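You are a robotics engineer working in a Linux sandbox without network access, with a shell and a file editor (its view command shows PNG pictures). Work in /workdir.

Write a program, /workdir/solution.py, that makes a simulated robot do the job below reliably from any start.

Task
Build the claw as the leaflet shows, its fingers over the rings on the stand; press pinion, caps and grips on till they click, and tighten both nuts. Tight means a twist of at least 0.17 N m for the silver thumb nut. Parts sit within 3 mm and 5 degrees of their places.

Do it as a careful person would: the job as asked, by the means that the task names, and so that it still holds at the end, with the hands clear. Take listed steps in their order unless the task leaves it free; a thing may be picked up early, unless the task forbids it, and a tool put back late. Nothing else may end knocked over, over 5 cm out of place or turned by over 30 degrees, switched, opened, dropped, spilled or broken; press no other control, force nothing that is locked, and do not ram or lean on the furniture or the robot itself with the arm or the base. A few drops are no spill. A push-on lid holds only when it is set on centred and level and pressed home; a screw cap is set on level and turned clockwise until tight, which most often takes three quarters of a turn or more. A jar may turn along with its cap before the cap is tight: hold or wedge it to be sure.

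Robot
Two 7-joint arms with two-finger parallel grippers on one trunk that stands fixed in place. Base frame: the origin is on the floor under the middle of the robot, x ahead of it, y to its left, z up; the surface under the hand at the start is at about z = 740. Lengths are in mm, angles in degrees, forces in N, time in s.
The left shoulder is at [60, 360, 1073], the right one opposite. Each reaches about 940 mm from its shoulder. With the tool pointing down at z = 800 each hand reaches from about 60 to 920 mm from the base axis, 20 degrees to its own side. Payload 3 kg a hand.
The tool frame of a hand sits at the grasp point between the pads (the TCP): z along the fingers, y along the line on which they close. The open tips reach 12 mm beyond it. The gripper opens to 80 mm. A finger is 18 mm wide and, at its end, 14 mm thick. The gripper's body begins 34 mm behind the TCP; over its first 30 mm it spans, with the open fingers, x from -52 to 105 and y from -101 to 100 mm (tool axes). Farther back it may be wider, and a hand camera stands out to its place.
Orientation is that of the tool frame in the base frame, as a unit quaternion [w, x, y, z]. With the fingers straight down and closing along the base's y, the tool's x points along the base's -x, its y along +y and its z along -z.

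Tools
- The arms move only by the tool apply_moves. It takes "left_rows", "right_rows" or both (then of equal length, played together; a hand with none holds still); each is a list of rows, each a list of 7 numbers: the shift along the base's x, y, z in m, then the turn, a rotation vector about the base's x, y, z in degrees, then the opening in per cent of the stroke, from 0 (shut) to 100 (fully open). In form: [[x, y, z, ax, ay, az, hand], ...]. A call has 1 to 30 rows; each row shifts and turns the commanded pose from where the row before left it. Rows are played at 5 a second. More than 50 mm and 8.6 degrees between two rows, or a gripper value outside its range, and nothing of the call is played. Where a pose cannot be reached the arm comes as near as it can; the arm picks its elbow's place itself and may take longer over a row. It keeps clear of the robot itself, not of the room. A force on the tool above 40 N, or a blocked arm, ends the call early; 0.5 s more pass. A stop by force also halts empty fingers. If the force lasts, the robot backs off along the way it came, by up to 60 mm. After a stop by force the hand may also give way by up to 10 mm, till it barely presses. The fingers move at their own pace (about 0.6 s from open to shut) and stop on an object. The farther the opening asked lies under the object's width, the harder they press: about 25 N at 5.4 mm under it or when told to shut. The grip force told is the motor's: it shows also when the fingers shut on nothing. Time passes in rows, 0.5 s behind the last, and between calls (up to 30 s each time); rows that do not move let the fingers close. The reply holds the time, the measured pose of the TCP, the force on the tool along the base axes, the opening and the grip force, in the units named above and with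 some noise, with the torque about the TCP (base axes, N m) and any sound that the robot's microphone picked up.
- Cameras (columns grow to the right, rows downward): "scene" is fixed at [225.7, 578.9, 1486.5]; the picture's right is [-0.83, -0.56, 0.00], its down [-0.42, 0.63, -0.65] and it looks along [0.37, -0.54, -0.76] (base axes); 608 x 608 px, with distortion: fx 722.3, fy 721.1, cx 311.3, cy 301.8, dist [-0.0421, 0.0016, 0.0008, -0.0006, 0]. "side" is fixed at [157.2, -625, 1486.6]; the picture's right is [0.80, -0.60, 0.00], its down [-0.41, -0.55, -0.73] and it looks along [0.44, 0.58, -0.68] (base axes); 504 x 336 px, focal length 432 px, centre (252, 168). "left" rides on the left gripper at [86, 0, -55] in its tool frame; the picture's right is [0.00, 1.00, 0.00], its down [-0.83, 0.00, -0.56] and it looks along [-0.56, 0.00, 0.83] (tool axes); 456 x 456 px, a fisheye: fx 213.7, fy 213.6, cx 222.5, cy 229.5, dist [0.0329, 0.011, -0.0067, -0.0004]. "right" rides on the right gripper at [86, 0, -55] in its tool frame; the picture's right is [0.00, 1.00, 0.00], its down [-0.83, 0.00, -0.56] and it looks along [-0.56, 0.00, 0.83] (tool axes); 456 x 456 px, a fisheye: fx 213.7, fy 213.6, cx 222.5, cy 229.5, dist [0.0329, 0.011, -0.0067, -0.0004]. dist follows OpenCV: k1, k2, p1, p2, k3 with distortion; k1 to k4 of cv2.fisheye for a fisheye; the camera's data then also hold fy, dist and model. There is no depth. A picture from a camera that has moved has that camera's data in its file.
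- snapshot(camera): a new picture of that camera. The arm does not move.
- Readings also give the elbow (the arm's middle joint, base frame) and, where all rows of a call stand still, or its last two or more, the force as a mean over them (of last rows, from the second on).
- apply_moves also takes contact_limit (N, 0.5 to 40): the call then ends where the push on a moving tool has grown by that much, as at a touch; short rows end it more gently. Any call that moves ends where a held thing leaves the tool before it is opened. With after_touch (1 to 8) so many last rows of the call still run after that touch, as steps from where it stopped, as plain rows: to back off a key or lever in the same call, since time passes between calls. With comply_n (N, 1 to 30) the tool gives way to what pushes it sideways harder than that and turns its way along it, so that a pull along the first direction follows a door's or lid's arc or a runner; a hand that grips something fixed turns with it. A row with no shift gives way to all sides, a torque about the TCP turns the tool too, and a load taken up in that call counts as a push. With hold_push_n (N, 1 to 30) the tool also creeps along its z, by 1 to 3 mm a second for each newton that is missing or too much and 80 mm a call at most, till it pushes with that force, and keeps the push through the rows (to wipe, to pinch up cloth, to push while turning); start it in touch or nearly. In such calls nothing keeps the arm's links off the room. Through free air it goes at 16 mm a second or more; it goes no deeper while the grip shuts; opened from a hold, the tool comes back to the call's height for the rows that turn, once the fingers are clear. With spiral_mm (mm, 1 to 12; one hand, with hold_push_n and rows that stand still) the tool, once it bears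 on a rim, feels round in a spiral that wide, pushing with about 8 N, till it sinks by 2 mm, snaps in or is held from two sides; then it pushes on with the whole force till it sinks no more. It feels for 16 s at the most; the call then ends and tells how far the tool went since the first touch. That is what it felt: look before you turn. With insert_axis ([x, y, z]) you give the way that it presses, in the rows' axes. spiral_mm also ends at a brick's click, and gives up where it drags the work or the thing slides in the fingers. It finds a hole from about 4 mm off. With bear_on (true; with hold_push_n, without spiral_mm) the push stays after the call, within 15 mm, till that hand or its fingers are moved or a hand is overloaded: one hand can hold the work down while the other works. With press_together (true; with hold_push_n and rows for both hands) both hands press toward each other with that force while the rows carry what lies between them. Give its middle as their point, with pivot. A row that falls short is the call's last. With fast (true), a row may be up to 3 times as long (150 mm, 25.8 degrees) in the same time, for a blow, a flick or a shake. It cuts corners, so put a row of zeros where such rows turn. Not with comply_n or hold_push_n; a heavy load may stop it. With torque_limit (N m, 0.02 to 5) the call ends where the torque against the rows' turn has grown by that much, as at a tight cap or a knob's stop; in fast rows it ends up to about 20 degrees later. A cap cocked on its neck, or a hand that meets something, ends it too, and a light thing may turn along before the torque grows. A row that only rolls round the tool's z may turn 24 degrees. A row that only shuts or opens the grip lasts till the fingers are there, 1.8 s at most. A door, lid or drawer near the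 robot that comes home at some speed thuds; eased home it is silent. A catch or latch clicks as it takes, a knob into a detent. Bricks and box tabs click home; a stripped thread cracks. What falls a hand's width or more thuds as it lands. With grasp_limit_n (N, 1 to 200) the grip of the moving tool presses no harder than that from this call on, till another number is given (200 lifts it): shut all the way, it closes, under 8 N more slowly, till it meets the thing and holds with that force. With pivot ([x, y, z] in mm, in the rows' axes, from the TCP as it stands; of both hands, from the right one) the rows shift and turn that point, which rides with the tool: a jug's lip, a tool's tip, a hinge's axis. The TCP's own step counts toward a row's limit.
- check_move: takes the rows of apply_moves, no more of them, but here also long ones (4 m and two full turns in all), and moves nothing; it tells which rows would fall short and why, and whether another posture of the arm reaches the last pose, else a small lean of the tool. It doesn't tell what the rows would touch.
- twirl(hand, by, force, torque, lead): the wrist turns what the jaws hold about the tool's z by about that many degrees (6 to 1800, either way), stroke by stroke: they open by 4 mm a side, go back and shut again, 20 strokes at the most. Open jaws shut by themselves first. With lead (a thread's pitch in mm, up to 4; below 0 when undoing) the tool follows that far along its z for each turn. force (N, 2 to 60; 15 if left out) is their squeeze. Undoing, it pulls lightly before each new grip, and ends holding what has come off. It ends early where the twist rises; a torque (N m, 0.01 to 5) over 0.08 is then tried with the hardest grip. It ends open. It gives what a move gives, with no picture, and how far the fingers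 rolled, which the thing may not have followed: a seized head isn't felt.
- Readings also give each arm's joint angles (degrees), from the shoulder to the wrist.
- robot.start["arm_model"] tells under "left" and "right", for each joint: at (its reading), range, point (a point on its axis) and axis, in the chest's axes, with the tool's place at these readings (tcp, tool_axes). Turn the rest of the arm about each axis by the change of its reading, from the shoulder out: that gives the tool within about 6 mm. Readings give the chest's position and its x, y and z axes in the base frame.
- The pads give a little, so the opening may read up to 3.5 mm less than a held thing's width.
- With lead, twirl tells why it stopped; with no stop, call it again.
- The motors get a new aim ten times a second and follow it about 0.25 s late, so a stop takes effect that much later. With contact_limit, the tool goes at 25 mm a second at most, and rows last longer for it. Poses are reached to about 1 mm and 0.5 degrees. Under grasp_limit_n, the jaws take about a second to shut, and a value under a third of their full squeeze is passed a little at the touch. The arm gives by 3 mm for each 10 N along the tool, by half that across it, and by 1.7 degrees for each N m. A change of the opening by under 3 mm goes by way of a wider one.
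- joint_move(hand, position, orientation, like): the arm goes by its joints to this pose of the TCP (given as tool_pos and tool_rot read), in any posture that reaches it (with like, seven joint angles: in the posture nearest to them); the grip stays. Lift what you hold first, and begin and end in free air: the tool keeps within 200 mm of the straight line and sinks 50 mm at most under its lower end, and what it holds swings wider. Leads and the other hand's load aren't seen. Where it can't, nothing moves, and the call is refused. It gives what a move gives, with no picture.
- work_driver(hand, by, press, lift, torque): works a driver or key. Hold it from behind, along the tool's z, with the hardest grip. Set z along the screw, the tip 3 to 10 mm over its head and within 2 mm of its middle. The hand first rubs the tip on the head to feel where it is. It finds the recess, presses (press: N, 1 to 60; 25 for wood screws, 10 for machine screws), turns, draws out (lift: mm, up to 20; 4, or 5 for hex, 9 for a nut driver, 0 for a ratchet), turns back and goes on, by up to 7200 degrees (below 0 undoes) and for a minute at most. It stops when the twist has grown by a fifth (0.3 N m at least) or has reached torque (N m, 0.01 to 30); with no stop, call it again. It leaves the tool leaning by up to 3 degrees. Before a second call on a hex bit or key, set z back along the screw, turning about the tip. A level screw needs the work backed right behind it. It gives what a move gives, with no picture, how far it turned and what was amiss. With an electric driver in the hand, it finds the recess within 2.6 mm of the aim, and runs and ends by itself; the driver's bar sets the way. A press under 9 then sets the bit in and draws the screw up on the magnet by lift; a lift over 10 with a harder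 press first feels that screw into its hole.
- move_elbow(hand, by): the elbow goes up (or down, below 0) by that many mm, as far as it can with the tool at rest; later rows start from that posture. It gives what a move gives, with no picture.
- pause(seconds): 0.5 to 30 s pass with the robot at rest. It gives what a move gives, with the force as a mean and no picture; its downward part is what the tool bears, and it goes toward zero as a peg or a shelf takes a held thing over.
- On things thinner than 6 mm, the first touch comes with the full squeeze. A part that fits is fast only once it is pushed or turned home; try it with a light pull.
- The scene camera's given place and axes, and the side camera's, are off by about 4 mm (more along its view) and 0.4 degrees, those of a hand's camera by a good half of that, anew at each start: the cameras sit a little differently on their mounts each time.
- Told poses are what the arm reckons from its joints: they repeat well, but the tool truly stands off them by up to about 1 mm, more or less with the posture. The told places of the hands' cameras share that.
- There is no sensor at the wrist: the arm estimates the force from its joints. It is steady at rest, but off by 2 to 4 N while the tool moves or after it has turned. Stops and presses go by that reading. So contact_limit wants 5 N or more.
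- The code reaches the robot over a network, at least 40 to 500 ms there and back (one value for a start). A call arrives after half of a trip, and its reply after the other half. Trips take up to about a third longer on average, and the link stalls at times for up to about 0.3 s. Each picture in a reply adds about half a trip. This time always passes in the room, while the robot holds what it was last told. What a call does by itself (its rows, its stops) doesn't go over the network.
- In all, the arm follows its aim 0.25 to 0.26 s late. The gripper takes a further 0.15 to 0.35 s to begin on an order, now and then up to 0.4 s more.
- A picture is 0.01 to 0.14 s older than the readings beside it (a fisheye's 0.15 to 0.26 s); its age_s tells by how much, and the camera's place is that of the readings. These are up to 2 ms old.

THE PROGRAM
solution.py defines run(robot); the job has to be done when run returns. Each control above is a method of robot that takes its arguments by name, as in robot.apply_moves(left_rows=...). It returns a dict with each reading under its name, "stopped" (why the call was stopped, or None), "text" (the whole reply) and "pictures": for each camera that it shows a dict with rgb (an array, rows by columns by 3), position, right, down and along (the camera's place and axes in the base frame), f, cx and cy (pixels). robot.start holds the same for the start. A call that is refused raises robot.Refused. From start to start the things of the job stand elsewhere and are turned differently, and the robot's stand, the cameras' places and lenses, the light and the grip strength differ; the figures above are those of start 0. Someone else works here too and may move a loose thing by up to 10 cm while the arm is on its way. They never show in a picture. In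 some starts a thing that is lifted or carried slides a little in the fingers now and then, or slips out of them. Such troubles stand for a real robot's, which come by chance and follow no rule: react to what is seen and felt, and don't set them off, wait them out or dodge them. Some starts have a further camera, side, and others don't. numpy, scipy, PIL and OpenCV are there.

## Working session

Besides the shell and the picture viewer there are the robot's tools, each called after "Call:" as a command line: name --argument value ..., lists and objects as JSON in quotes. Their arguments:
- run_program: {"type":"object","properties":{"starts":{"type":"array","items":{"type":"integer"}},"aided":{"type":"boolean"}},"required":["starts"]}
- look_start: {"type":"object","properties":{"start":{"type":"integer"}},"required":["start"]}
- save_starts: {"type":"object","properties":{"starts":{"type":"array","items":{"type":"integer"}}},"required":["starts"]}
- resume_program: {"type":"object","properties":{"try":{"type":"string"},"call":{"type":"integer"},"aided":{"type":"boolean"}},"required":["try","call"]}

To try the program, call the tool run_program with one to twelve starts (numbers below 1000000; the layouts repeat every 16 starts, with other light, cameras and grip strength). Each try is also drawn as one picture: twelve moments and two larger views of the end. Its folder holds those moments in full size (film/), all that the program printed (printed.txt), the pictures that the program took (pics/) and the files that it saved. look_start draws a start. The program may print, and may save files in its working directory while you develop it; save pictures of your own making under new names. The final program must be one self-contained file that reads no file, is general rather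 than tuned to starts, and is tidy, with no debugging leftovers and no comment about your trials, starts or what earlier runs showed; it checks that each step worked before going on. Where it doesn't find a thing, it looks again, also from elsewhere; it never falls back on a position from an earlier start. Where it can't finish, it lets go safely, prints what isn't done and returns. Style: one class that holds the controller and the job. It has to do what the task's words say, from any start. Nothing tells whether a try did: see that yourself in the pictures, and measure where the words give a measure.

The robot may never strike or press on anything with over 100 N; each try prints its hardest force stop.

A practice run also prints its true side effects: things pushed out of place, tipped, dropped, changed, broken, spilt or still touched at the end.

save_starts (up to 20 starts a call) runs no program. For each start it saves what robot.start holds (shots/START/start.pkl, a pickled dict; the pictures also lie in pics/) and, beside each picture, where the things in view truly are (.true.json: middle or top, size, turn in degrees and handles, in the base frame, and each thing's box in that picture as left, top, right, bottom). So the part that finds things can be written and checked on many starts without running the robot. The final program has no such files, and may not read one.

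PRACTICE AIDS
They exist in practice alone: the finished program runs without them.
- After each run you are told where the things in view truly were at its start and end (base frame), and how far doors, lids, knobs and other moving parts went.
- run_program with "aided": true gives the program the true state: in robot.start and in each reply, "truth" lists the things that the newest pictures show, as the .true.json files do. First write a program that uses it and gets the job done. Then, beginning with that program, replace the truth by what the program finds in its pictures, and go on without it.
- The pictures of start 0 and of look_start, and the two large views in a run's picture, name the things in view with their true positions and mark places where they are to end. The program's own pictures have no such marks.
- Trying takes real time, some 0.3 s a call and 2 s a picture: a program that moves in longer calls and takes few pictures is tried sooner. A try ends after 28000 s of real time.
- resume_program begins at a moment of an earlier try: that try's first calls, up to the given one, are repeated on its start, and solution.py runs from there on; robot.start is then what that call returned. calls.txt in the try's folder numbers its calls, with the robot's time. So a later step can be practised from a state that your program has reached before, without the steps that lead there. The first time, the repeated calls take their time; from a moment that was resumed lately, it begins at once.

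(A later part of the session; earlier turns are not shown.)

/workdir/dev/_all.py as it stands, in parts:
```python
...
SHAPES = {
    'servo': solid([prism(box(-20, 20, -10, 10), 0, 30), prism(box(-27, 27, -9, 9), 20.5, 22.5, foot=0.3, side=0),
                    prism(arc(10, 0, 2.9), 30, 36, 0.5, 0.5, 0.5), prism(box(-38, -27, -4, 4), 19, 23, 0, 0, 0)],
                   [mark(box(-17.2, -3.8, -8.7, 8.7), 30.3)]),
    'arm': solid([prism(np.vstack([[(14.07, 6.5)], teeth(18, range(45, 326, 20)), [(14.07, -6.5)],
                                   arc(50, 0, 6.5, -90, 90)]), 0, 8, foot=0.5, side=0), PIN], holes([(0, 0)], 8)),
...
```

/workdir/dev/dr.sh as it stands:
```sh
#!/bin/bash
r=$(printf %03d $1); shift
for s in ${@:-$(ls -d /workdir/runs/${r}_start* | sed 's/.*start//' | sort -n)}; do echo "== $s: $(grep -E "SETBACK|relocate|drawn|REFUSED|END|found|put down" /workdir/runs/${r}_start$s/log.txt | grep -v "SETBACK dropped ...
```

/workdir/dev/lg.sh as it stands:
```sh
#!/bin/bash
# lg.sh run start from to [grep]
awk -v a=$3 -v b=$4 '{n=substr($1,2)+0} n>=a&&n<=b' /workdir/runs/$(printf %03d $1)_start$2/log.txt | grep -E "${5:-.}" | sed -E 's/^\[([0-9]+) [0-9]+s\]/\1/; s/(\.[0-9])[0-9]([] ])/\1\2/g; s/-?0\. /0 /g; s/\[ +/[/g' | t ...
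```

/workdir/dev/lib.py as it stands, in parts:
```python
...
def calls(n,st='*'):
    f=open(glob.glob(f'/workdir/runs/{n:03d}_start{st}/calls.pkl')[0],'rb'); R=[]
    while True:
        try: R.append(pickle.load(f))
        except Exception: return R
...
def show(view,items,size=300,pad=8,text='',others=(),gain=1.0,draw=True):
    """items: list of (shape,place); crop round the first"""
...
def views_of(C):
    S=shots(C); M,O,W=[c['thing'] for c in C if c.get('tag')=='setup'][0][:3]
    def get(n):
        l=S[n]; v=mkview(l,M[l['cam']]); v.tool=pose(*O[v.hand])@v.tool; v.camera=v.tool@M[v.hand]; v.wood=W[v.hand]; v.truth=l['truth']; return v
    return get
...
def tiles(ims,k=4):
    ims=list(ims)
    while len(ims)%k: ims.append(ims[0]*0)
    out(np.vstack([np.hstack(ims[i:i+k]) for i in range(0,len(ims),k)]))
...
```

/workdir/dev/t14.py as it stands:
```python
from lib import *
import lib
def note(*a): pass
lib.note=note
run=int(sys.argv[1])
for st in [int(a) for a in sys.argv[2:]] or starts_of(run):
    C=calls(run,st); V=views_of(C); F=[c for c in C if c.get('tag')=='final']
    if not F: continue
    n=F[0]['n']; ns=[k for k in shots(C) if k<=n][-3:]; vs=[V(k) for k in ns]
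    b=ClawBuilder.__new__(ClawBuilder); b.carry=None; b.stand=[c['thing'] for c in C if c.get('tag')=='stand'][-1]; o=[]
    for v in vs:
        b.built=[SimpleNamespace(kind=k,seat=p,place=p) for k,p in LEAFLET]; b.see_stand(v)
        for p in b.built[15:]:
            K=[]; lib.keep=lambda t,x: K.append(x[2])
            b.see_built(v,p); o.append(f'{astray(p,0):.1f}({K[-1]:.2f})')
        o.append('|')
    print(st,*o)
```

```bash
cd /workdir/src; cat e_robot.py
```

```text
# ---------------------------------------------------------------- the arms

HANDS = {'left': 1, 'right': -1}
DOWN = pose(pitch=180)
MOUNT = pose(85.6, 0, -54.7, pitch=-34.25) @ pose(yaw=90)


def pointing(x, y, z, yaw=0.0, tilt=0.0):
    """A tool pose: fingers down, the camera toward the robot at yaw 0, and lowered by the tilt."""
    return pose(x, y, z, yaw, -tilt) @ DOWN


def raised(tool, by):
    return pose(z=by) @ tool


def shoulder(hand):
    return np.array([60, 360 * HANDS[hand], 1073])


def coordinates(hand, tool):
    """A tool pose as position, lean (a level rotation vector) and yaw, the yaw unwound as the wrist's joint has it."""
    axis = tool[:3, 2]
    tip = np.r_[unit(np.array([axis[1], -axis[0]])) * np.degrees(np.arccos(np.clip(-axis[2], -1, 1))), 0]
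    middle = mid_yaw(hand, tool)
    yaw = heading(twist(np.r_[0, 0, 0, -tip]) @ tool @ DOWN)
    return np.r_[tool[:3, 3], tip[:2], middle + wrap(yaw - middle)]


def from_coordinates(values):
    return twist(np.r_[values[:5], 0]) @ pose(yaw=values[5]) @ DOWN


def bearing(hand, tool):
    x, y, _ = apply(tool, (0, 0, -207)) - shoulder(hand)
    return np.degrees(np.arctan2(y, x))


def mid_yaw(hand, tool):
    """The yaw at which the wrist is in the middle of its roll."""
    return bearing(hand, tool) - 45 * HANDS[hand]


def wrist_roll(hand, tool):
    return coordinates(hand, tool)[5] - mid_yaw(hand, tool)


def spare_reach(hand, tool):
    """How much farther the arm could stretch at this pose."""
    x, y, z = (shoulder(hand) - tool[:3, 3]) @ tool[:3, :3]
    return 719 - np.hypot(np.hypot(x, y) - 88, z + 207)


def block(x0, x1, y0, y1, z0, z1, step):
    """Points on the faces of a box."""
    ticks = [np.linspace(low, high, int(abs(high - low) / step) + 2) for low, high in ((x0, x1), (y0, y1), (z0, z1))]
    points = np.stack(np.meshgrid(*ticks, indexing='ij'), -1)
    skin = np.ones(points.shape[:3], bool)
    skin[1:-1, 1:-1, 1:-1] = False
    return points[skin]


JAW = np.vstack([block(-9, 9, 0, 14, -4.5, 12, 3)]
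                + [block(-11, 11, out - 10, out, z - 2, z, 3.5) for z, out in ((-8, 17), (-13, 21), (-19, 26), (-27, 28))])
PALM = np.vstack([block(-30, 23, -106, 106, -64, -31, 6), block(-55, -27, -20, 20, -64, -39, 6),
                  block(20, 111, -20, 20, -80, -44, 6), block(-45, 45, -100, 100, -100, -70, 20)])
WRIST = 60 * unit(block(-1, 1, -1, 1, -1, 0, 0.25))


def clearance(hand, tool, things, width=70, margin=10, spare=0.5):
    """The least distance from the table and from things of a hand whose jaws shut by the margin onto this width."""
    wrist = np.r_[88 * unit(apply(inverse(tool), shoulder(hand))[:2]), -207]
    palm = np.vstack([apply(tool, PALM), WRIST + apply(tool, wrist)])
    height = palm[:, 2].min() - TABLE + 1
    if height < 0:
        return height
    jaw = JAW * (1 + (spare - 0.5) / 9, 1, 1)
    jaw[:, 1] += width / 2 + np.interp(JAW[:, 1], (0, 14), (1.7, margin / 2 + spare))
    return min(height, gap(np.vstack([apply(tool, jaw), apply(tool, jaw * (1, -1, 1)), palm]), things))


def strain(hand, tool):
    """A cost that grows toward the end of the arm's reach and of the wrist's roll, and on the other arm's side."""
    stretch, across = spare_reach(hand, tool), -tool[1, 3] * HANDS[hand]
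    if stretch < 2 or across > 220:
        return np.inf
    roll = abs(wrist_roll(hand, tool))
    if roll > 156:
        return np.inf
    return max(25 - stretch, 0) ** 2 / 50 + roll / 80 + max(roll - 124, 0) / 6 + max(across - 60, 0) / 30


def in_reach(hand, tool):
    """The pose drawn toward the shoulder as far as the arm needs it."""
    return pose(*polar(min(spare_reach(hand, tool) - 15, 0), bearing(hand, tool))) @ tool


def grasps(kind, place, fitting):
    """The ways to take a part that lies at this place, for fitting it or just for moving it.

    Each is (cost, tool, width, aside); with aside, the tool stands that far off and one jaw sweeps the part in.
    """
    upright = lean(place) < 4
    floor = apply(place, SHAPES[kind].points)[:, 2].min()
    for spot in HOLDS[kind]:
        if fitting and (spot.cost is None or not upright):
            continue
        x, y, z = apply(place, (spot.x, spot.y, (spot.low + spot.high) / 2))
        if spot.yaw is not None:
            across = (place @ pose(yaw=spot.yaw))[:3, 1]
            yaws = np.degrees(np.arctan2(-across[0], across[1])) + np.array([0, 180] if abs(across[2]) < 0.5 else [])
        elif abs(place[2, 2]) > 0.85:
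            yaws = heading(place) + np.arange(0, 360, 12 if fitting else 6)
        else:
            yaws = np.degrees(np.arctan2(place[1, 2], place[0, 2])) + np.array([0, 180])
        low = place[2, 3] + spot.low if upright else max(floor + 1.3, z - 6)
        top = place[2, 3] + spot.high if upright else z + 4
        off_centre = np.hypot(*(SHAPES[kind].centre[:2] - (spot.x, spot.y)))
        own = spot.cost if fitting else off_centre / 6 + 15 * (spot.width < 8)
        tilts = [0] if fitting and kind == 'nut' else range(-50, 51, 5)
        stances = list(product([0] if fitting else (0, -6, 6, -12, 12), (0, 2.2, 3.5, 6), [0]))
        if not fitting and off_centre < 9:
            stances += product([0], [1.2], np.array([-1, -0.5, 0.5, 1]) * (70 - spot.width) / 2)
        for tilt, (roll, up, aside) in product(tilts, stances):
            slant = abs(np.sin(np.radians(roll)))
            lost = up + slant * (spot.width + 16)
            bite = top - low - lost
            corner = 12 * np.cos(np.radians(tilt)) + 9 * abs(np.sin(np.radians(tilt))) + slant * (spot.width / 2 + 17)
            cost = own + abs(tilt) / 4 + tilt / 10 + tilt ** 2 / 100 + 12 * lost / max(bite, 1) + abs(aside)
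            for back, yaw in enumerate(yaws if bite > (4 if fitting else 2.3) else ()):
                tool = pose(x, y, low + up + corner, yaw, -tilt, roll) @ pose(y=aside - roll / 5.7) @ DOWN
                crooked = 30 * abs(tool[:3, 1] @ place[:3, 2])
                yield cost + crooked + 4 * (fitting and back and PERIODS[kind] == 360), tool, spot.width, aside


# Ways for the jaws to stand round a part, the tightest last: cost, margin, room to spare and the clearance due.
TAKING = [(0, 10, 2.5, 0.9), (1, 6, 2.5, 0.9), (5, 3.6, 2.5, 0.9), (8, 6, 0.5, 0.9), (12, 3.6, 0.5, 0.9)]
LEAVING = [(0, 10, 0.5, 0.9), (2, 6, 0.5, 0.9), (6, 3.6, 0.5, 0.9)]
BRUSHING = [(2, 2.4, 0.5, -1.5)]
# The heights from which the hand looks at a part before it takes it.
LOOKS = 65, 22


def room(hand, tool, width, things, choices):
    """The cost and the opening with which the jaws are clear of things round a part of this width."""
    def clear(choice):
        return clearance(hand, tool, things, width, *choice[1:3]) > choice[3]

    if not clear(choices[-1]):
        return np.inf, None
    cost, margin, _, _ = next(filter(clear, choices))
    return cost, width + margin


def alike(tool, other):
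    """Whether two tool poses put the jaws in much the same place."""
    return np.linalg.norm(apply(tool - other, (0, 0, 10))) < 6 and abs(tool[:3, 1] @ other[:3, 1]) > 0.9


def slides(part, shift, things):
    """Whether a part can be pushed along by this shift without meeting any of the things."""
    points = apply(raised(part.place, 1.5), SHAPES[part.kind].points)
    return gap(np.vstack([points + share * shift for share in np.linspace(0, 1, 12)]), things) > 1


def plan_carry(part, goals, around, there, focus, misses):
    """The cheapest way to take a part from among the things around it and, with goals, to set it at one of them."""
    best = SimpleNamespace(part=part, cost=np.inf)
    ways = sorted(grasps(part.kind, part.place, bool(goals)), key=lambda item: item[0])
    for (own, tool, width, aside), hand in product(ways, HANDS):
        if own >= best.cost:
            break
        cost = own + strain(hand, tool) + 15 * sum(alike(tool, miss) for miss in misses)
        if cost >= best.cost:
            continue
        grasp = inverse(part.place) @ tool
        affordable = [choice for choice in TAKING if cost + choice[0] < best.cost]
        extra, opening = room(hand, tool, width + 2 * abs(aside), around + solids([part]), affordable)
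        if not opening or aside and not slides(part, 2 * aside * tool[:3, 1], around):
            continue
        extra += 8 * sum(hidden(part, raised(tool, height), there) for height in LOOKS)
        plan = dict(part=part, hand=hand, grasp=grasp, width=width, aside=aside, opening=opening)
        if not goals:
            askew = min(lean(pointing(0, 0, 0, 0, tilt) @ inverse(grasp)) for tilt in range(-45, 26, 5))
            best = min(best, SimpleNamespace(**plan, cost=cost + extra + askew), key=lambda item: item.cost)
        for turn, goal in goals.items():
            end = goal @ grasp
            total = cost + extra + strain(hand, end) + np.linalg.norm((end @ MOUNT)[:2, 3] - focus[:2]) / 60
            if total < best.cost:
                more, release = room(hand, end, width, there, LEAVING + BRUSHING * (part.kind == 'servo'))
                if total + more < best.cost:
                    best = SimpleNamespace(**plan, cost=total + more, turn=turn, release=release)
    return best


def plan_rest(hand, kind, held, opening, spot, yaw):
    """The tool pose that lays a held part on the table at this spot, as upright as it can and at about this yaw."""
    points = apply(held, SHAPES[kind].points)
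    hull = np.vstack([points, JAW + (0, opening / 2, 1), PALM])
    found = []
    for turn, tilt in product(range(0, 360, 15), np.arange(-50, 51, 2.5)):
        tool = pointing(0, 0, 0, turn, tilt)
        x, y, _ = spot - apply(tool @ held, SHAPES[kind].centre)
        tool = pose(x, y, TABLE - apply(tool, hull)[:, 2].min()) @ tool
        fall = apply(tool, points)[:, 2].min() - TABLE
        askew = abs(wrap(heading(tool @ held) - yaw, max(PERIODS[kind], 1)))
        found.append((lean(tool @ held) + 2 * fall + askew / 20 + strain(hand, tool), tool))
    return min(found, key=lambda item: item[0])[1]


def plan_reach(place, yaws, things, width):
    """The hand and the tool pose that most easily bring the fingertips to this place, at one of these yaws."""
    found = []
    for hand, yaw, tilt in product(HANDS, yaws, range(-36, 37, 9)):
        tool = raised(place @ pointing(0, 0, 0, yaw, tilt) @ pose(z=-12), abs(tilt) / 6)
        cramped = max(-clearance(hand, tool, things, width), 0)
        found.append((abs(tilt) / 3 + strain(hand, tool) + 10 * cramped, hand, tool))
    return min(found, key=lambda item: item[0])[1:]
```

```bash
cd /workdir/dev; python t14.py 17 2>&1 | tail -30; ./dr.sh 17 64 65 78
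```

```text
Traceback (most recent call last):
  File "/workdir/dev/t14.py", line 15, in <module>
    b.see_built(v,p); o.append(f'{astray(p,0):.1f}({K[-1]:.2f})')
    ~~~~~~~~~~~^^^^^
  File "/workdir/dev/_all.py", line 1544, in see_built
    places = [self.stand @ place for place in leeway(part, reach)]
                                              ~~~~~~^^^^^^^^^^^^^
  File "/workdir/dev/_all.py", line 385, in leeway
    return [pose(z=z) @ place for place in places for z in range(1 if part.fast else ENTRIES[part.kind] - 1)]
                                                                      ^^^^^^^^^
AttributeError: 'types.SimpleNamespace' object has no attribute 'fast'
== 64: 549 F[564 254 756] 0.38 0.3 L128;549 !grip gone;549 rel inf;553 !grip other;611 F[784 250 757] 0.39 0.31 L125;611 rel inf;615 !grip other;616 rel inf;680 F[806 -26 809] 0.34 0.26 L118;680 !grip gone;680 rel inf;680 !jaws find no good hold on the grip;738 F[563 64 757] 0.31 0.25 L93;738 rel inf;803 F[752 94 753] 0.41 0.41 L0;803 !grip gone;824 ENDT;
== 65: 62 F[643 268 748] 0.71 0.7 L0;62 !arm gone;338 rel inf;348 put 0;506 F[ 656 -457 746] 0.54 0.53 L0;506 !cap gone;573 F[676 -41 803] 0.31 0.24 L90;573 !cap gone;573 rel inf;573 !jaws find no good hold on the cap;630 F[997 174 747] 0.34 0.22 L88;630 rel inf;636 drawn [-39.72 -3.67 0.36] 22.8;639 !jaws find no good hold on the cap;695 F[631 30 798] 0.35 0.28 L53;695 rel inf;695 !jaws find no good hold on the cap;752 F[562 -45 789] 0.34 0.27 L38;752 rel inf;752 !jaws find no good hold on the cap;809 F[973 173 746] 0.37 0.3 L90;809 rel inf;809 !jaws find no good hold on the cap;
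== 78: 34 F[822 67 745] 0.27 0.26 L0;105 rel inf;115 put 0;166 rel inf;175 put 0;182 drawn [-40.56 0.36 0.18] 4.1;194 put 0;524 !cap does not go onto its place;527 put 0;536 !cap other;546 !cap has shifted in the jaws;549 put 0;562 F[705 199 751] 0.5 0.49 L38;562 !cap gone;562 rel inf;589 F[416 -29 747] 0.55 0.43 L91;589 !cap gone;589 rel inf;593 !cap other;594 rel inf;605 put 17;676 F[450 -50 746] 0.5 0.39 L90;676 !cap gone;676 rel inf;687 put 17;751 ENDT;
```

```bash
cd /workdir/dev; cat lib.py; cat t14.py; cat x3.py; cat build.py; ls ../runs/017_start65 ../runs/017_start65/film; ./lg.sh 17 65 470 580 | head -70
```

```text
import glob,pickle,json,sys,time,os
sys.path.insert(0,'/workdir/dev')
open('/workdir/dev/_all.py','w').write(''.join(open(_f).read() for _f in sorted(glob.glob('/workdir/src/*.py'))))
exec(compile(open('/workdir/dev/_all.py').read(),'/workdir/dev/_all.py','exec'))
from cam import grid,out,getlog
np.set_printoptions(suppress=True,linewidth=220,precision=2)
NOM=MOUNT
def note(*a): print(*[round(float(x), 2) if isinstance(x, (float, np.floating)) else x for x in a])
def keep(*a): pass
def toolof(rd,h):
    T=np.eye(4); T[:3,:3]=Rotation.from_quat(rd[h+'_tool_rot'],scalar_first=True).as_matrix(); T[:3,3]=rd[h+'_tool_pos']; return T
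def mkview(l,mount=NOM):
    h=l['cam']; rd=l['read']; T=toolof(rd,h)
    rgb=l['pic']['rgb'].astype(np.float32)
    return SimpleNamespace(rgb=rgb,lens=l['pic'],tool=T,camera=T@mount,width=rd[h+'_gripper_width'],hand=h,grain=grain(rgb,0.02),tag=l['tag'])
def calls(n,st='*'):
    f=open(glob.glob(f'/workdir/runs/{n:03d}_start{st}/calls.pkl')[0],'rb'); R=[]
    while True:
        try: R.append(pickle.load(f))
        except Exception: return R
def shots(C):
    rd={}; R={}
    for c in C:
        if c['name']=='keep': continue
        if c['name']=='snapshot':
            h=c['args']['camera']; R[c['n']]=dict(cam=h,read=dict(rd),pic=c['reply']['pictures'][h],tag=c['n'],truth=c['reply'].get('truth'))
        else: rd.update(c['reply'])
    return R
def show(view,items,size=300,pad=8,text='',others=(),gain=1.0,draw=True):
    """items: list of (shape,place); crop round the first"""
    S=[outline(view,s,p,others) for s,p in items]
    at=pixels(view,apply(items[0][1],items[0][0].points)); at=np.clip(at,0,456); lo,hi=at.min(0),at.max(0); c=(lo+hi)/2; w=max(hi-lo)+2*pad; k=size/w
    M=np.array([[-k,0,size/2+k*c[0]],[0,-k,size/2+k*c[1]]]); im=np.clip(cv2.warpAffine(view.rgb,M,(size,size),flags=cv2.INTER_CUBIC)*gain,0,255).astype(np.uint8)
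    if draw:
      for s in S:
        for p in s.at@M[:,:2].T+M[:,2]: cv2.circle(im,tuple(np.round(p*16).astype(int)),12,(0,255,0),-1,cv2.LINE_AA,4)
    cv2.putText(im,text,(2,12),0,0.42,(255,0,255)); return im
TK={'blue servo':'servo','geared arm':'arm','straight link':'link','left claw finger':'left finger','right claw finger':'right finger','short brass spacer':'spacer','claw cover':'cover','red pinion':'pinion','push-on cap':'cap','rubber grip':'grip','silver thumb nut':'nut','claw body':'stand'}
TC={'servo':(-5.5,0),'arm':(18.3,0),'link':(25,0),'left finger':(49.5,-13.45),'right finger':(49.5,13.45),'stand':(45,0)}
def truepose(t):
    k=TK[t['name']]; c=TC.get(k,(0,0)); return k,pose(*t['centre'][:2],t['foot_top_z'][0]+(48 if k=='stand' else 0),t['yaw']+90)@pose(-c[0],-c[1])
def truth(st): return [truepose(t) for t in json.load(open(f'/workdir/shots/{st%16}/pics/000_scene.true.json'))['things']]
def views_of(C):
    S=shots(C); M,O,W=[c['thing'] for c in C if c.get('tag')=='setup'][0][:3]
    def get(n):
        l=S[n]; v=mkview(l,M[l['cam']]); v.tool=pose(*O[v.hand])@v.tool; v.camera=v.tool@M[v.hand]; v.wood=W[v.hand]; v.truth=l['truth']; return v
    return get
def starts_of(n): return sorted(int(d.split('start')[1]) for d in glob.glob(f'/workdir/runs/{n:03d}_start*'))
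def tiles(ims,k=4):
    ims=list(ims)
    while len(ims)%k: ims.append(ims[0]*0)
    out(np.vstack([np.hstack(ims[i:i+k]) for i in range(0,len(ims),k)]))
def frame(place,r=40): return (solid([prism(box(-r,r,-r,r),0,1,0.01,0,0)],step=400),place)
from lib import *
import lib
def note(*a): pass
lib.note=note
run=int(sys.argv[1])
for st in [int(a) for a in sys.argv[2:]] or starts_of(run):
    C=calls(run,st); V=views_of(C); F=[c for c in C if c.get('tag')=='final']
    if not F: continue
    n=F[0]['n']; ns=[k for k in shots(C) if k<=n][-3:]; vs=[V(k) for k in ns]
    b=ClawBuilder.__new__(ClawBuilder); b.carry=None; b.stand=[c['thing'] for c in C if c.get('tag')=='stand'][-1]; o=[]
    for v in vs:
        b.built=[SimpleNamespace(kind=k,seat=p,place=p) for k,p in LEAFLET]; b.see_stand(v)
        for p in b.built[15:]:
            K=[]; lib.keep=lambda t,x: K.append(x[2])
            b.see_built(v,p); o.append(f'{astray(p,0):.1f}({K[-1]:.2f})')
        o.append('|')
    print(st,*o)
LIMIT = 1900
def run(robot):
    b = ClawBuilder(robot)
    b.build()
    note('END', b.done)
    robot.snapshot(camera='scene')
    keep('final', [v.tool for v in b.overlooks(b.nearer_hand())])
import sys,glob
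s=''.join(open(f).read() for f in sorted(glob.glob('/workdir/src/*.py')))
if sys.argv[1:]==['final']:
    import re
    s=''.join(l for l in s.splitlines(True) if not re.match(r'\s*(note|keep)\(',l))
else:
    for f in sys.argv[1:]: s+='\n'+open(f'/workdir/dev/{f}.py').read()
    s+=open('/workdir/dev/wrap.py').read()
open('/workdir/solution.py','w').write(s.rstrip()+'\n'); compile(s,'solution.py','exec'); print(len(s.splitlines()),'lines')
../runs/017_start65:
calls.pkl
calls.txt
film
film.png
log.txt
pics
printed.txt
solution.py

../runs/017_start65/film:
00_0s.png
01_47s.png
02_117s.png
03_204s.png
04_289s.png
05_453s.png
06_628s.png
07_964s.png
08_1128s.png
09_1342s.png
10_1659s.png
11_1901s.png
470 stock {'cap': 1} (740.0,)
477 stock {'cap': 1} (752.0, 787.0, 795.0, 802.0)
506 stock {'cap': 1} (740.0,)
506 found cap [656. -457. 746.] 0.5 0.5 lean 0.0
506 SETBACK the cap is not where it was seen
506 ===== 16 cap
506 pick cap right cost 2.2 at [656. -457. 740.] grasp [0 0 14.5] tool [0 0 36.] open 10 10
509 loose [0.9 0.2 0 0 0 0 ] 0.4 0.39
511 loose [0.3 0.0 0 0 0 0 ] 0.1 0.08
517 stock {'cap': 1} (740.0,)
536 stock {'cap': 1} (740.0,)
544 stock {'cap': 1} (752.0, 787.0, 795.0, 802.0)
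573 stock {'cap': 1} (740.0,)
573 found cap [676. -41. 803.] 0.3 0.2 lean 90.0
573 SETBACK the cap is not where it was seen
573 ===== 16 cap
573 relocate inf
573 SETBACK the jaws find no good hold on the cap
573 ===== 16 cap
```

```bash
cd /workdir/dev; ./lg.sh 17 65 400 472 "=====|pick|loose|stock|SETB|found" | head -70; cat > t24.py <<'E'
from lib import *
C=calls(17,65); V=views_of(C)
L=[(c['n'],c['thing']) for c in C if c.get('tag')=='loose' and c['thing'][0]=='cap']
ims=[]
for n,(k,p,s) in L:
    print(n,p[:3,3],s)
    v=V(n); ims.append(show(v,[(SHAPES[k],p)],pad=30,text=f'{n} {s:.2f}'))
tiles(ims)
E
python t24.py
```

```text
407 ===== 14 cap
407 pick cap left cost 0.8 at [474. -45. 740.] grasp [0 0 14.5] tool [0 0 -96.] open 10 10
410 loose [0.5 0.3 0 0 0 0 ] 0.5 0.58
412 loose [0.2 -0.4 0 0 0 0 ] 0.5 0.56
424 ===== 15 cap
424 pick cap right cost 0.9 at [485. -228. 740.] grasp [0 0 14.5] tool [0 0 60.] open 10 10
427 loose [0.2 0.1 0 0 0 0 ] 0.4 0.44
429 loose [0.9 0.4 0 0 0 0 ] 0.4 0.47
441 ===== 16 cap
441 pick cap right cost 2.2 at [656. -457. 740.] grasp [0 0 14.5] tool [0 0 36.] open 10 10
443 loose [0.2 -0.2 0 0 0 0 ] 0.4 0.39
445 loose [0.4 0.0 0 0 0 0 ] 0.2 0.17
451 stock {'cap': 1} (740.0,)
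470 stock {'cap': 1} (740.0,)
393 [526.64 -33.18 740.  ] 0.47905942830908527
395 [527.31 -32.6  740.  ] 0.6628798546069934
410 [474.49 -44.53 740.  ] 0.5892586732343366
412 [474.7  -44.97 740.  ] 0.5699498452279306
427 [ 485.41 -227.36  740.  ] 0.45191770442375834
429 [ 486.32 -226.95  740.  ] 0.47559757792561386
443 [ 656.15 -456.88  740.  ] 0.3984392516377468
445 [ 656.55 -456.81  740.  ] 0.22382563026970198
509 [ 656.51 -456.62  740.  ] 0.4008081762458934
511 [ 656.87 -456.6   740.  ] 0.18543423365809067
```

View /workdir/v/a.png

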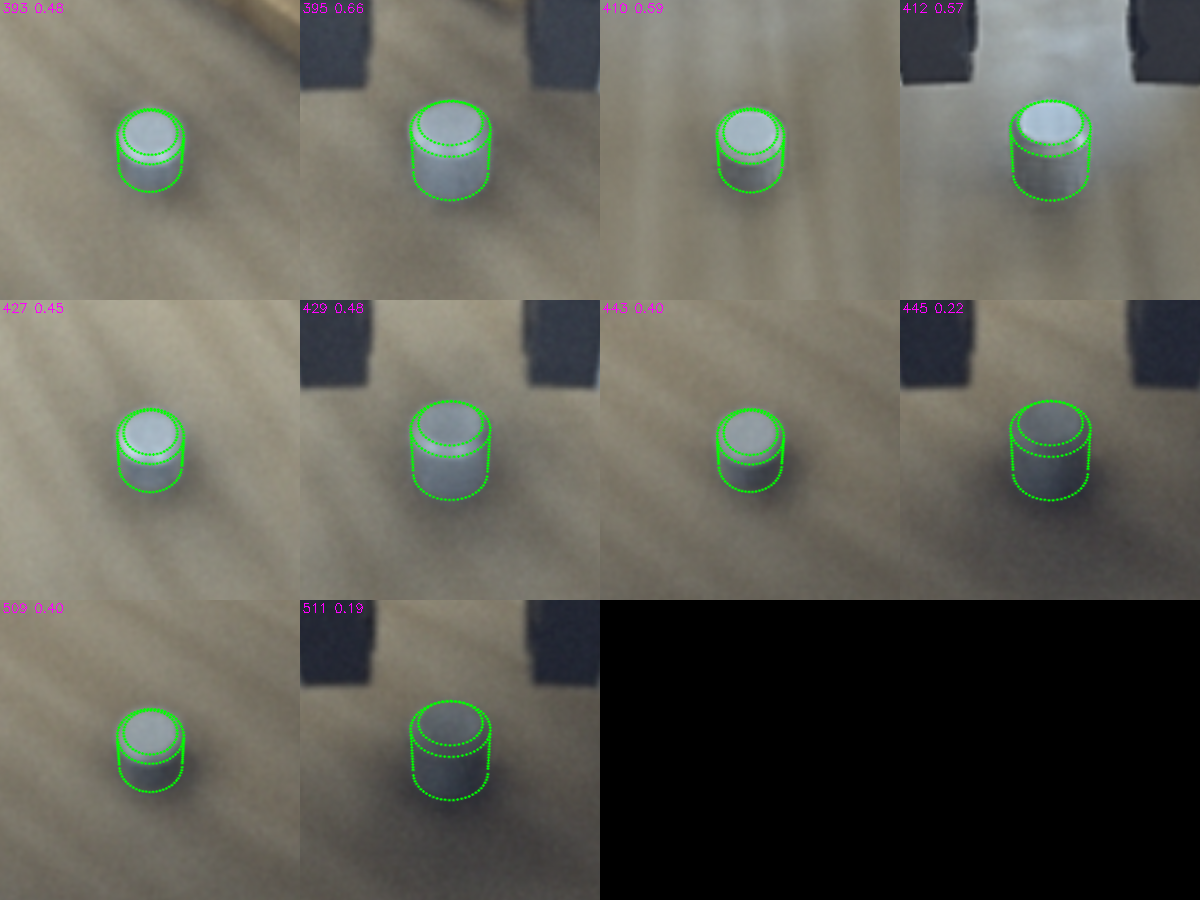

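```bash
cd /workdir/dev; ./lg.sh 17 64 465 830 "=====|pick|loose|SETB|found" | head -50; cat > t24.py <<'E'
from lib import *
C=calls(int(sys.argv[1]),int(sys.argv[2])); V=views_of(C)
L=[(c['n'],c['thing']) for c in C if c.get('tag')=='loose' and c['thing'][0]==sys.argv[3]]
ims=[]
for n,(k,p,s) in L[-16:]:
    v=V(n); ims.append(show(v,[(SHAPES[k],p)],pad=30,text=f'{n} {s:.2f} {p[:3,3].round()}',size=250))
tiles(ims)
E
python t24.py 17 64 grip
```

```text
467 ===== 17 grip
467 pick grip right cost 6.6 at [704. 66. 744.] grasp [0 0 18.1] tool [-9. -5. 120.] open 10 10
469 loose [0.1 1.2 0 0 0 0 ] 0.3 0.34
471 loose [0.1 -0.2 0 0 0 0 ] 0.4 0.4
483 ===== 18 grip
483 pick grip right cost 11.9 at [753. 94. 744.] grasp [0 0 18.6] tool [9. -12. 36.] open 10 10
485 loose [0.3 1.1 0 0 0 0 ] 0.2 0.29
487 loose [0.2 0.3 0 0 0 0 ] 0.2 0.26
549 found grip [564. 254. 756.] 0.3 0.3 lean 128.86
549 SETBACK the grip is not where it was seen
549 ===== 18 grip
549 pick grip left cost 85.3 at [563. 261. 762.] grasp [-5.4 -1.8 7.2] tool [10 1. 94.] open 10 -17
553 loose [-4.3 2.7 3.6 1.0 6.0 20.2] 0.4 0.36
553 SETBACK the grip lies otherwise than it seemed
554 ===== 18 grip
611 found grip [784. 250 757.] 0.3 0.3 lean 125.66
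611 pick grip left cost 74.7 at [791. 250 762.] grasp [-8.5 -2.4 5.5] tool [0 -25. 0.] open 10 -17
615 loose [-3.6 -7.6 7.0 -5.2 8.3 12.6] 0.2 0.23
615 SETBACK the grip lies otherwise than it seemed
616 ===== 18 grip
616 pick grip left cost 83.2 at [782. 257. 762.] grasp [-7.9 0 4.1] tool [3. -30 5.] open 10 -17
618 loose [-3.2 0.3 3.3 0.5 0 0.5] 0.2 0.18
680 found grip [806. -26. 809.] 0.3 0.2 lean 118.5
680 SETBACK the grip is not where it was seen
680 ===== 18 grip
680 SETBACK the jaws find no good hold on the grip
680 ===== 18 grip
738 found grip [563. 64. 757.] 0.3 0.2 lean 93.24
738 pick grip left cost 40.5 at [554. 64. 757.] grasp [-7.9 -2.6 11.4] tool [0 20 -180.] open 10 -17
741 loose [-0.3 -1.4 -3.1 -8.0 9.7 16.9] 0.0 0.03
803 found grip [752. 94. 753.] 0.4 0.4 lean 0.0
803 SETBACK the grip is not where it was seen
803 ===== 18 grip
803 pick grip right cost 11.6 at [752. 94. 744.] grasp [0 0 18.6] tool [9. -12. 36.] open 10 10
807 loose [1.3 1.4 0 0 0 0 ] 0.3 0.31
809 loose [0.1 -0.0 0 0 0 0 ] 0.3 0.3
```

View /workdir/v/a.png

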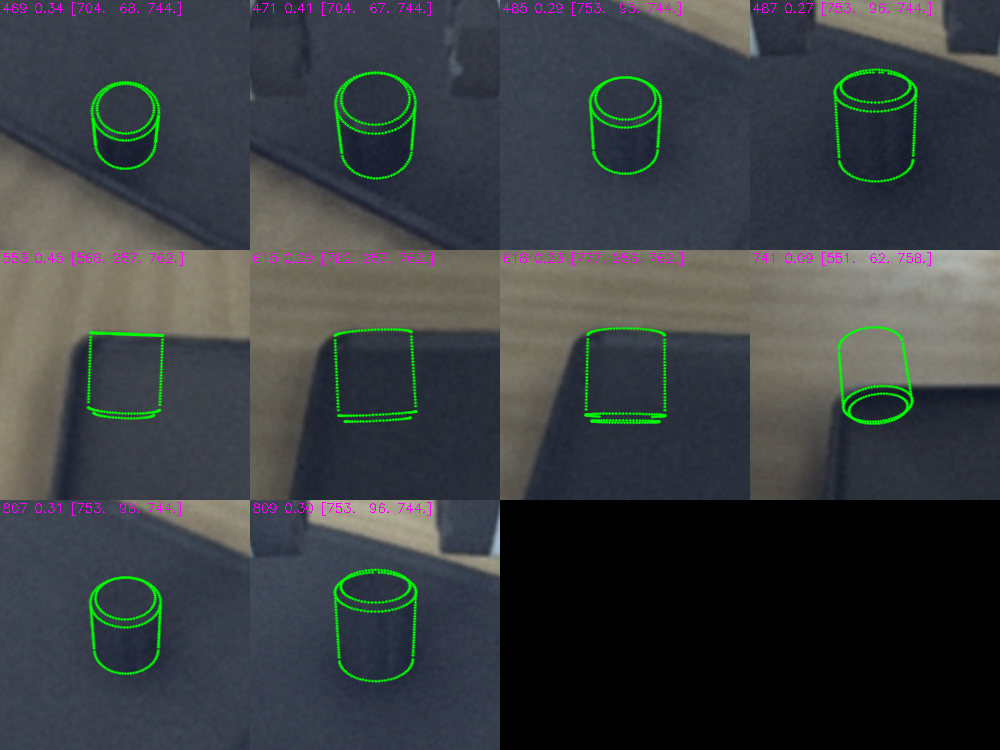

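```bash
cd /workdir/src; cat c_vision.py
```

```text
# ---------------------------------------------------------------- pictures

def project(lens, points):
    """Pixels of points given in the axes of a hand's fisheye camera."""
    aside = np.hypot(points[..., 0], points[..., 1]) + 1e-9
    angle = np.arctan2(aside, points[..., 2])
    scale = angle * np.polyval(np.r_[lens['dist'][::-1], 1], np.minimum(angle * angle, 2.5)) / aside
    return points[..., :2] * scale[..., None] * (lens['f'], lens['fy']) + (lens['cx'], lens['cy'])


def pixels(view, points):
    return project(view.lens, apply(inverse(view.camera), points))


def sample(image, places, mode=cv2.INTER_LINEAR):
    return cv2.remap(image, places.astype(np.float32), None, mode, borderMode=cv2.BORDER_REPLICATE)


def in_sight(view, points):
    """Which points lie in the picture and are not behind the hand itself."""
    places = pixels(view, points)
    size = np.array(view.rgb.shape[1::-1])
    good = ((places > 5) & (places < size - 6)).all(-1)
    good &= np.linalg.norm(places - (view.lens['cx'], view.lens['cy']), axis=-1) < 1.1 * view.lens['f']
    eye = apply(inverse(view.tool), view.camera[:3, 3])
    rays = apply(inverse(view.tool), points) - eye + 1e-9
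    half = view.width / 2
    blocks = [((-30, -105, -120), (21, 105, -31))]
    for side in (1, -1):
        blocks += [((-9.6, side * (half - 0.3), -5), (9.6, side * (half + 15), 11.8)),
                   ((-11.5, side * (half + 7), -14), (11.5, side * (half + 23), -3.5)),
                   ((-11.5, side * (half + 12), -35), (11.5, side * (half + 28), -13))]
    for corners in blocks:
        first, second = ((np.array(corner) - eye) / rays for corner in corners)
        enter, leave = np.minimum(first, second).max(-1), np.maximum(first, second).min(-1)
        good &= (enter > leave) | (enter > 1) | (leave < 0)
    return good


def outline(view, shape, place, others=()):
    """The edges of a shape at this place that the view shows; others are (shape, place) that may hide them."""
    eye = view.camera[:3, 3]
    points, tangents, weight, ink = edges_seen(shape, apply(inverse(place), eye))
    world = apply(place, points)
    good = in_sight(view, world)
    for other, there in others:
        good &= ~covered(other, apply(inverse(there), world), apply(inverse(there), eye), 1.0)
    at = pixels(view, world[good])
    ahead = unit(pixels(view, apply(place, points[good] + 0.1 * tangents[good])) - at)
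    return SimpleNamespace(view=view, points=points[good], at=at, across=ahead[:, ::-1] * (1, -1),
                           weight=weight[good], ink=ink[good])


def grain(image, floor):
    """Edge direction at each pixel as a doubled angle, of length near 1 wherever the edge is distinct."""
    image = cv2.GaussianBlur(np.log(image + 20), (0, 0), 0.7)
    gx, gy = (cv2.Scharr(image, cv2.CV_32F, *order, scale=1 / 32) for order in ((1, 0), (0, 1)))
    xx, yy, xy = (gx * gx).mean(2), (gy * gy).mean(2), (gx * gy).mean(2)
    power = xx + yy + 1e-12
    return np.dstack([xx - yy, 2 * xy]) / (power + floor * np.sqrt(power))[..., None]


def doubled(normals):
    return np.stack([normals[:, 0] ** 2 - normals[:, 1] ** 2, 2 * normals[:, 0] * normals[:, 1]], -1)


def agreement(views, shape, place, shifts=np.zeros((1, 3)), others=()):
    """How well the pictures' edges follow the shape's, from 0 to 1, for each of these shifts of its place."""
    total, weight = np.zeros(len(shifts)), 5.0
    for view in views:
        seen = outline(view, shape, place, others)
        if len(seen.at):
            world = apply(place, seen.points)
            slopes = np.stack([pixels(view, world + axis) - seen.at for axis in np.eye(3)])
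            field = sample(view.grain, seen.at + np.tensordot(shifts, slopes, 1))
            total += np.tensordot(field, doubled(seen.across) * seen.weight[:, None], 2)
            weight += seen.weight.sum()
    return total / weight


def search(views, shape, places, shifts, others=()):
    """The best shift of each of these places as (agreement, place), the best first."""
    found = []
    for place in places:
        scores = agreement(views, shape, place, shifts, others)
        found.append((scores.max(), pose(*shifts[scores.argmax()]) @ place))
    return sorted(found, key=lambda item: -item[0])


def lattice(reach, step, first=(1, 0, 0), second=(0, 1, 0)):
    ticks = np.arange(-int(reach / step), int(reach / step) + 1) * step
    return (ticks[:, None, None] * np.array(first) + ticks[:, None] * np.array(second)).reshape(-1, 3)


def snap_to_edges(seen, reach):
    """Moves each outline point across its edge to the nearest clear step or stroke in the picture."""
    steps = np.arange(-reach - 4, reach + 4.01, 0.25)
    profile = sample(seen.view.rgb, seen.at[:, None] + seen.across[:, None] * steps[:, None], cv2.INTER_CUBIC)
    slope = 4 * np.sqrt((ndimage.gaussian_filter1d(profile, 2, axis=1, order=1) ** 2).mean(2))
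    bend = -20 * ndimage.gaussian_filter1d(profile.mean(2), 4.5, axis=1, order=2, mode='nearest', truncate=6)
    answer = np.where(seen.ink[:, None] == 0, slope, bend * seen.ink[:, None])[:, 15:-15]
    steps, middle = steps[16:-16], answer[:, 1:-1]
    peaks = (middle > answer[:, :-2]) & (middle >= answer[:, 2:]) & (middle > 0)
    best = (peaks * middle * np.exp(-0.8 * (steps / reach) ** 2)).argmax(1)
    rows = np.arange(len(best))
    before, peak, after = (answer[rows, best + i] for i in range(3))
    offset = steps[best] + np.clip(0.125 * (before - after) / (before - 2 * peak + after - 1e-9), -0.25, 0.25)
    seen.at = seen.at + seen.across * offset[:, None]
    parallel = (sample(seen.view.grain, seen.at[None])[0] * doubled(seen.across)).sum(1)
    parallel = np.where(seen.ink == 0, np.clip(parallel * 1.5, 0, 1), 1)
    seen.trust = peaks[rows, best] * parallel * peak ** 2 / (peak ** 2 + 16)


def refine(views, shape, place, slack, others=(), prior=None, frame=None):
    """Fits a shape to the pictures' edges, straying from the prior by about the slack (in the frame's six axes).

    Returns the place and the share of the outline that lies on an edge.
    """
    prior = place if prior is None else prior
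    state = untwist(inverse(prior) @ place)
    local = np.eye(4) if frame is None else inverse(frame) @ prior
    strays = np.array([untwist(local @ twist(axis) @ inverse(local)) for axis in np.eye(6)]) / np.maximum(slack, 1e-3)
    stiffness, share = strays @ strays.T, 0.0
    for reach in (3, 2, 1.5, 1.25):
        found = [outline(view, shape, prior @ twist(state), others) for view in views]
        found = [seen for seen in found if len(seen.at)]
        if not found:
            break
        for seen in found:
            snap_to_edges(seen, reach)

        def misses(trial):
            return np.concatenate([((pixels(seen.view, apply(prior @ twist(trial), seen.points)) - seen.at)
                                    * seen.across).sum(1) for seen in found])

        weight = np.concatenate([seen.weight for seen in found])
        trust = weight * np.concatenate([seen.trust for seen in found])
        miss = misses(state)
        slopes = np.stack([(misses(state + 0.01 * axis) - miss) / 0.01 for axis in np.eye(6)], 1)
        for _ in range(5):
            pull = slopes.T * trust / (1 + (miss / (0.3 * reach)) ** 2) / 0.5 ** 2
            step = -np.linalg.solve(pull @ slopes + stiffness, pull @ miss + stiffness @ state)
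            state, miss = state + step, miss + slopes @ step
        share = (trust * np.exp(-(miss / 0.8) ** 2)).sum() / (weight.sum() + 3)
    return prior @ twist(state), share


def fit_held(view, kind, held):
    """The place in the tool of a part that was gripped so, and the share of its outline that lies on an edge."""
    shape, place, jaw_plane = SHAPES[kind], view.tool @ held, view.tool[:3, ::2].T
    if kind == 'pinion':
        place = search([view], shape, [place @ pose(yaw=yaw) for yaw in range(-8, 9)], lattice(0, 1))[0][1]
    if PERIODS[kind] < 180:
        seen, share = refine([view], shape, place, (0.2, 0.2, 0.5, 0.3, 0.3, kind == 'pinion'))
        return inverse(view.tool) @ seen, share
    seen, share = refine([view], shape, place, (0.2 if kind == 'servo' else 0.6, 0.3, 0.3, 0.3, 0.3, 1), frame=view.tool)
    tipped = [view.tool @ pose(z=8, pitch=pitch) @ pose(z=-8) @ held for pitch in range(-8, 9)]
    start = search([view], shape, tipped, lattice(3.5, 0.5, *jaw_plane))[0][1]
    slid, better = refine([view], shape, start, (2, 0.3, 2, 0.3, 3, 1), prior=place, frame=view.tool)
    if better > share + 0.04:
        seen, share = slid, better
    return inverse(view.tool) @ seen, share


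def pad_edges(width):
    """Points on the edges of the dark jaw pads (tool axes), and a step off the pad from each."""
    points, outward = [], []
    for side in (1, -1):
        for start, end, off in (((9, 9, -2.5), (9, 9, 8.5), (0, 1, 0)), ((6, 8, -4.5), (-7, 8, -4.5), (0, 1, 0)),
                                ((9, 1, 10.6), (9, 7.5, 10.6), (0, 0, 1)),
                                ((-8.3, 1.5, -4.5), (-8.3, 6.5, -4.5), (-1, 0, 0))):
            points.append((np.linspace(start, end, 12) + (0.3, width / 2, -1.5)) * (1, side, 1))
            outward.append(np.tile(np.multiply(off, (1, side, 1)), (12, 1)))
    return np.array(points), np.array(outward)


def fit_mount(views, mount):
    """Shifts the camera's mount, and turns it about the tool's z, till the pads lie as in the pictures."""
    image = cv2.GaussianBlur(np.mean([view.rgb.mean(2) for view in views], 0), (0, 0), 0.6)
    points, outward = pad_edges(np.mean([view.width for view in views]))

    def moved(state):
        return pose(yaw=state[3]) @ mount @ pose(*state[:3])

    def places(state, where=points):
        return project(views[0].lens, apply(inverse(moved(state)), where))

    state = np.zeros(4)
    across = unit(np.gradient(places(state), axis=1))[..., ::-1] * (1, -1)
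    across *= np.sign((across * (places(state, points + outward) - places(state))).sum(-1, keepdims=True))
    across = across.reshape(-1, 2)
    shifts = np.mgrid[-7:7.1:0.5, -7:7.1:0.5, -12:12.1:1].reshape(3, -1).T
    at = project(views[0].lens, apply(inverse(mount), points.reshape(-1, 3)) - shifts[:, None])
    contrast = np.log((sample(image, at + 1.2 * across) + 10) / (sample(image, at - 1.2 * across) + 10))
    state[:3] = shifts[np.minimum(contrast, 0.6).sum(1).argmax()]
    steps = np.arange(-1.5, 1.51, 0.125)
    for _ in range(4):
        at = places(state).reshape(-1, 2)
        line = at[:, None] + across[:, None] * steps[:, None]
        rise = np.subtract(*(sample(image, line + half * across[:, None], cv2.INTER_CUBIC) for half in (0.5, -0.5)))
        top = np.maximum(rise - 0.75 * rise.max(1, keepdims=True), 0)
        offset = top @ steps / (top.sum(1) + 1e-6)
        weight = np.clip(rise.max(1) / 10, 0, 1) / np.sqrt(1 + (offset / 0.5) ** 2)
        slopes = np.stack([((places(state + 0.01 * axis).reshape(-1, 2) - at) * across).sum(1) / 0.01
                           for axis in np.eye(4)], 1)
        state += np.linalg.lstsq(slopes * weight[:, None], offset * weight, rcond=None)[0]
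    return moved(state)


def tune_mount(views, mount, stand):
    """Corrects the mount till all views put the stand in one level place; returns the mount and that place."""
    seen = []
    for view in views:
        place = search([view], SHAPES['stand'], [stand], lattice(6, 0.5))[0][1]
        seen.append(inverse(view.camera) @ refine([view], SHAPES['stand'], place, (3, 3, 3, 1, 1, 3))[0])

    def misses(state):
        apart = [untwist(inverse(stand @ pose(*state[6:])) @ view.tool @ twist(state[:6]) @ mount @ local)
                 for view, local in zip(views, seen)]
        return np.append(np.divide(apart, (0.15, 0.15, 0.3, 0.1, 0.1, 0.1)), state[:6] / (0.3, 0.3, 0.01, 1, 1, 0.01))

    state = least_squares(misses, np.zeros(10)).x
    return twist(state[:6]) @ mount, stand @ pose(*state[6:])
```

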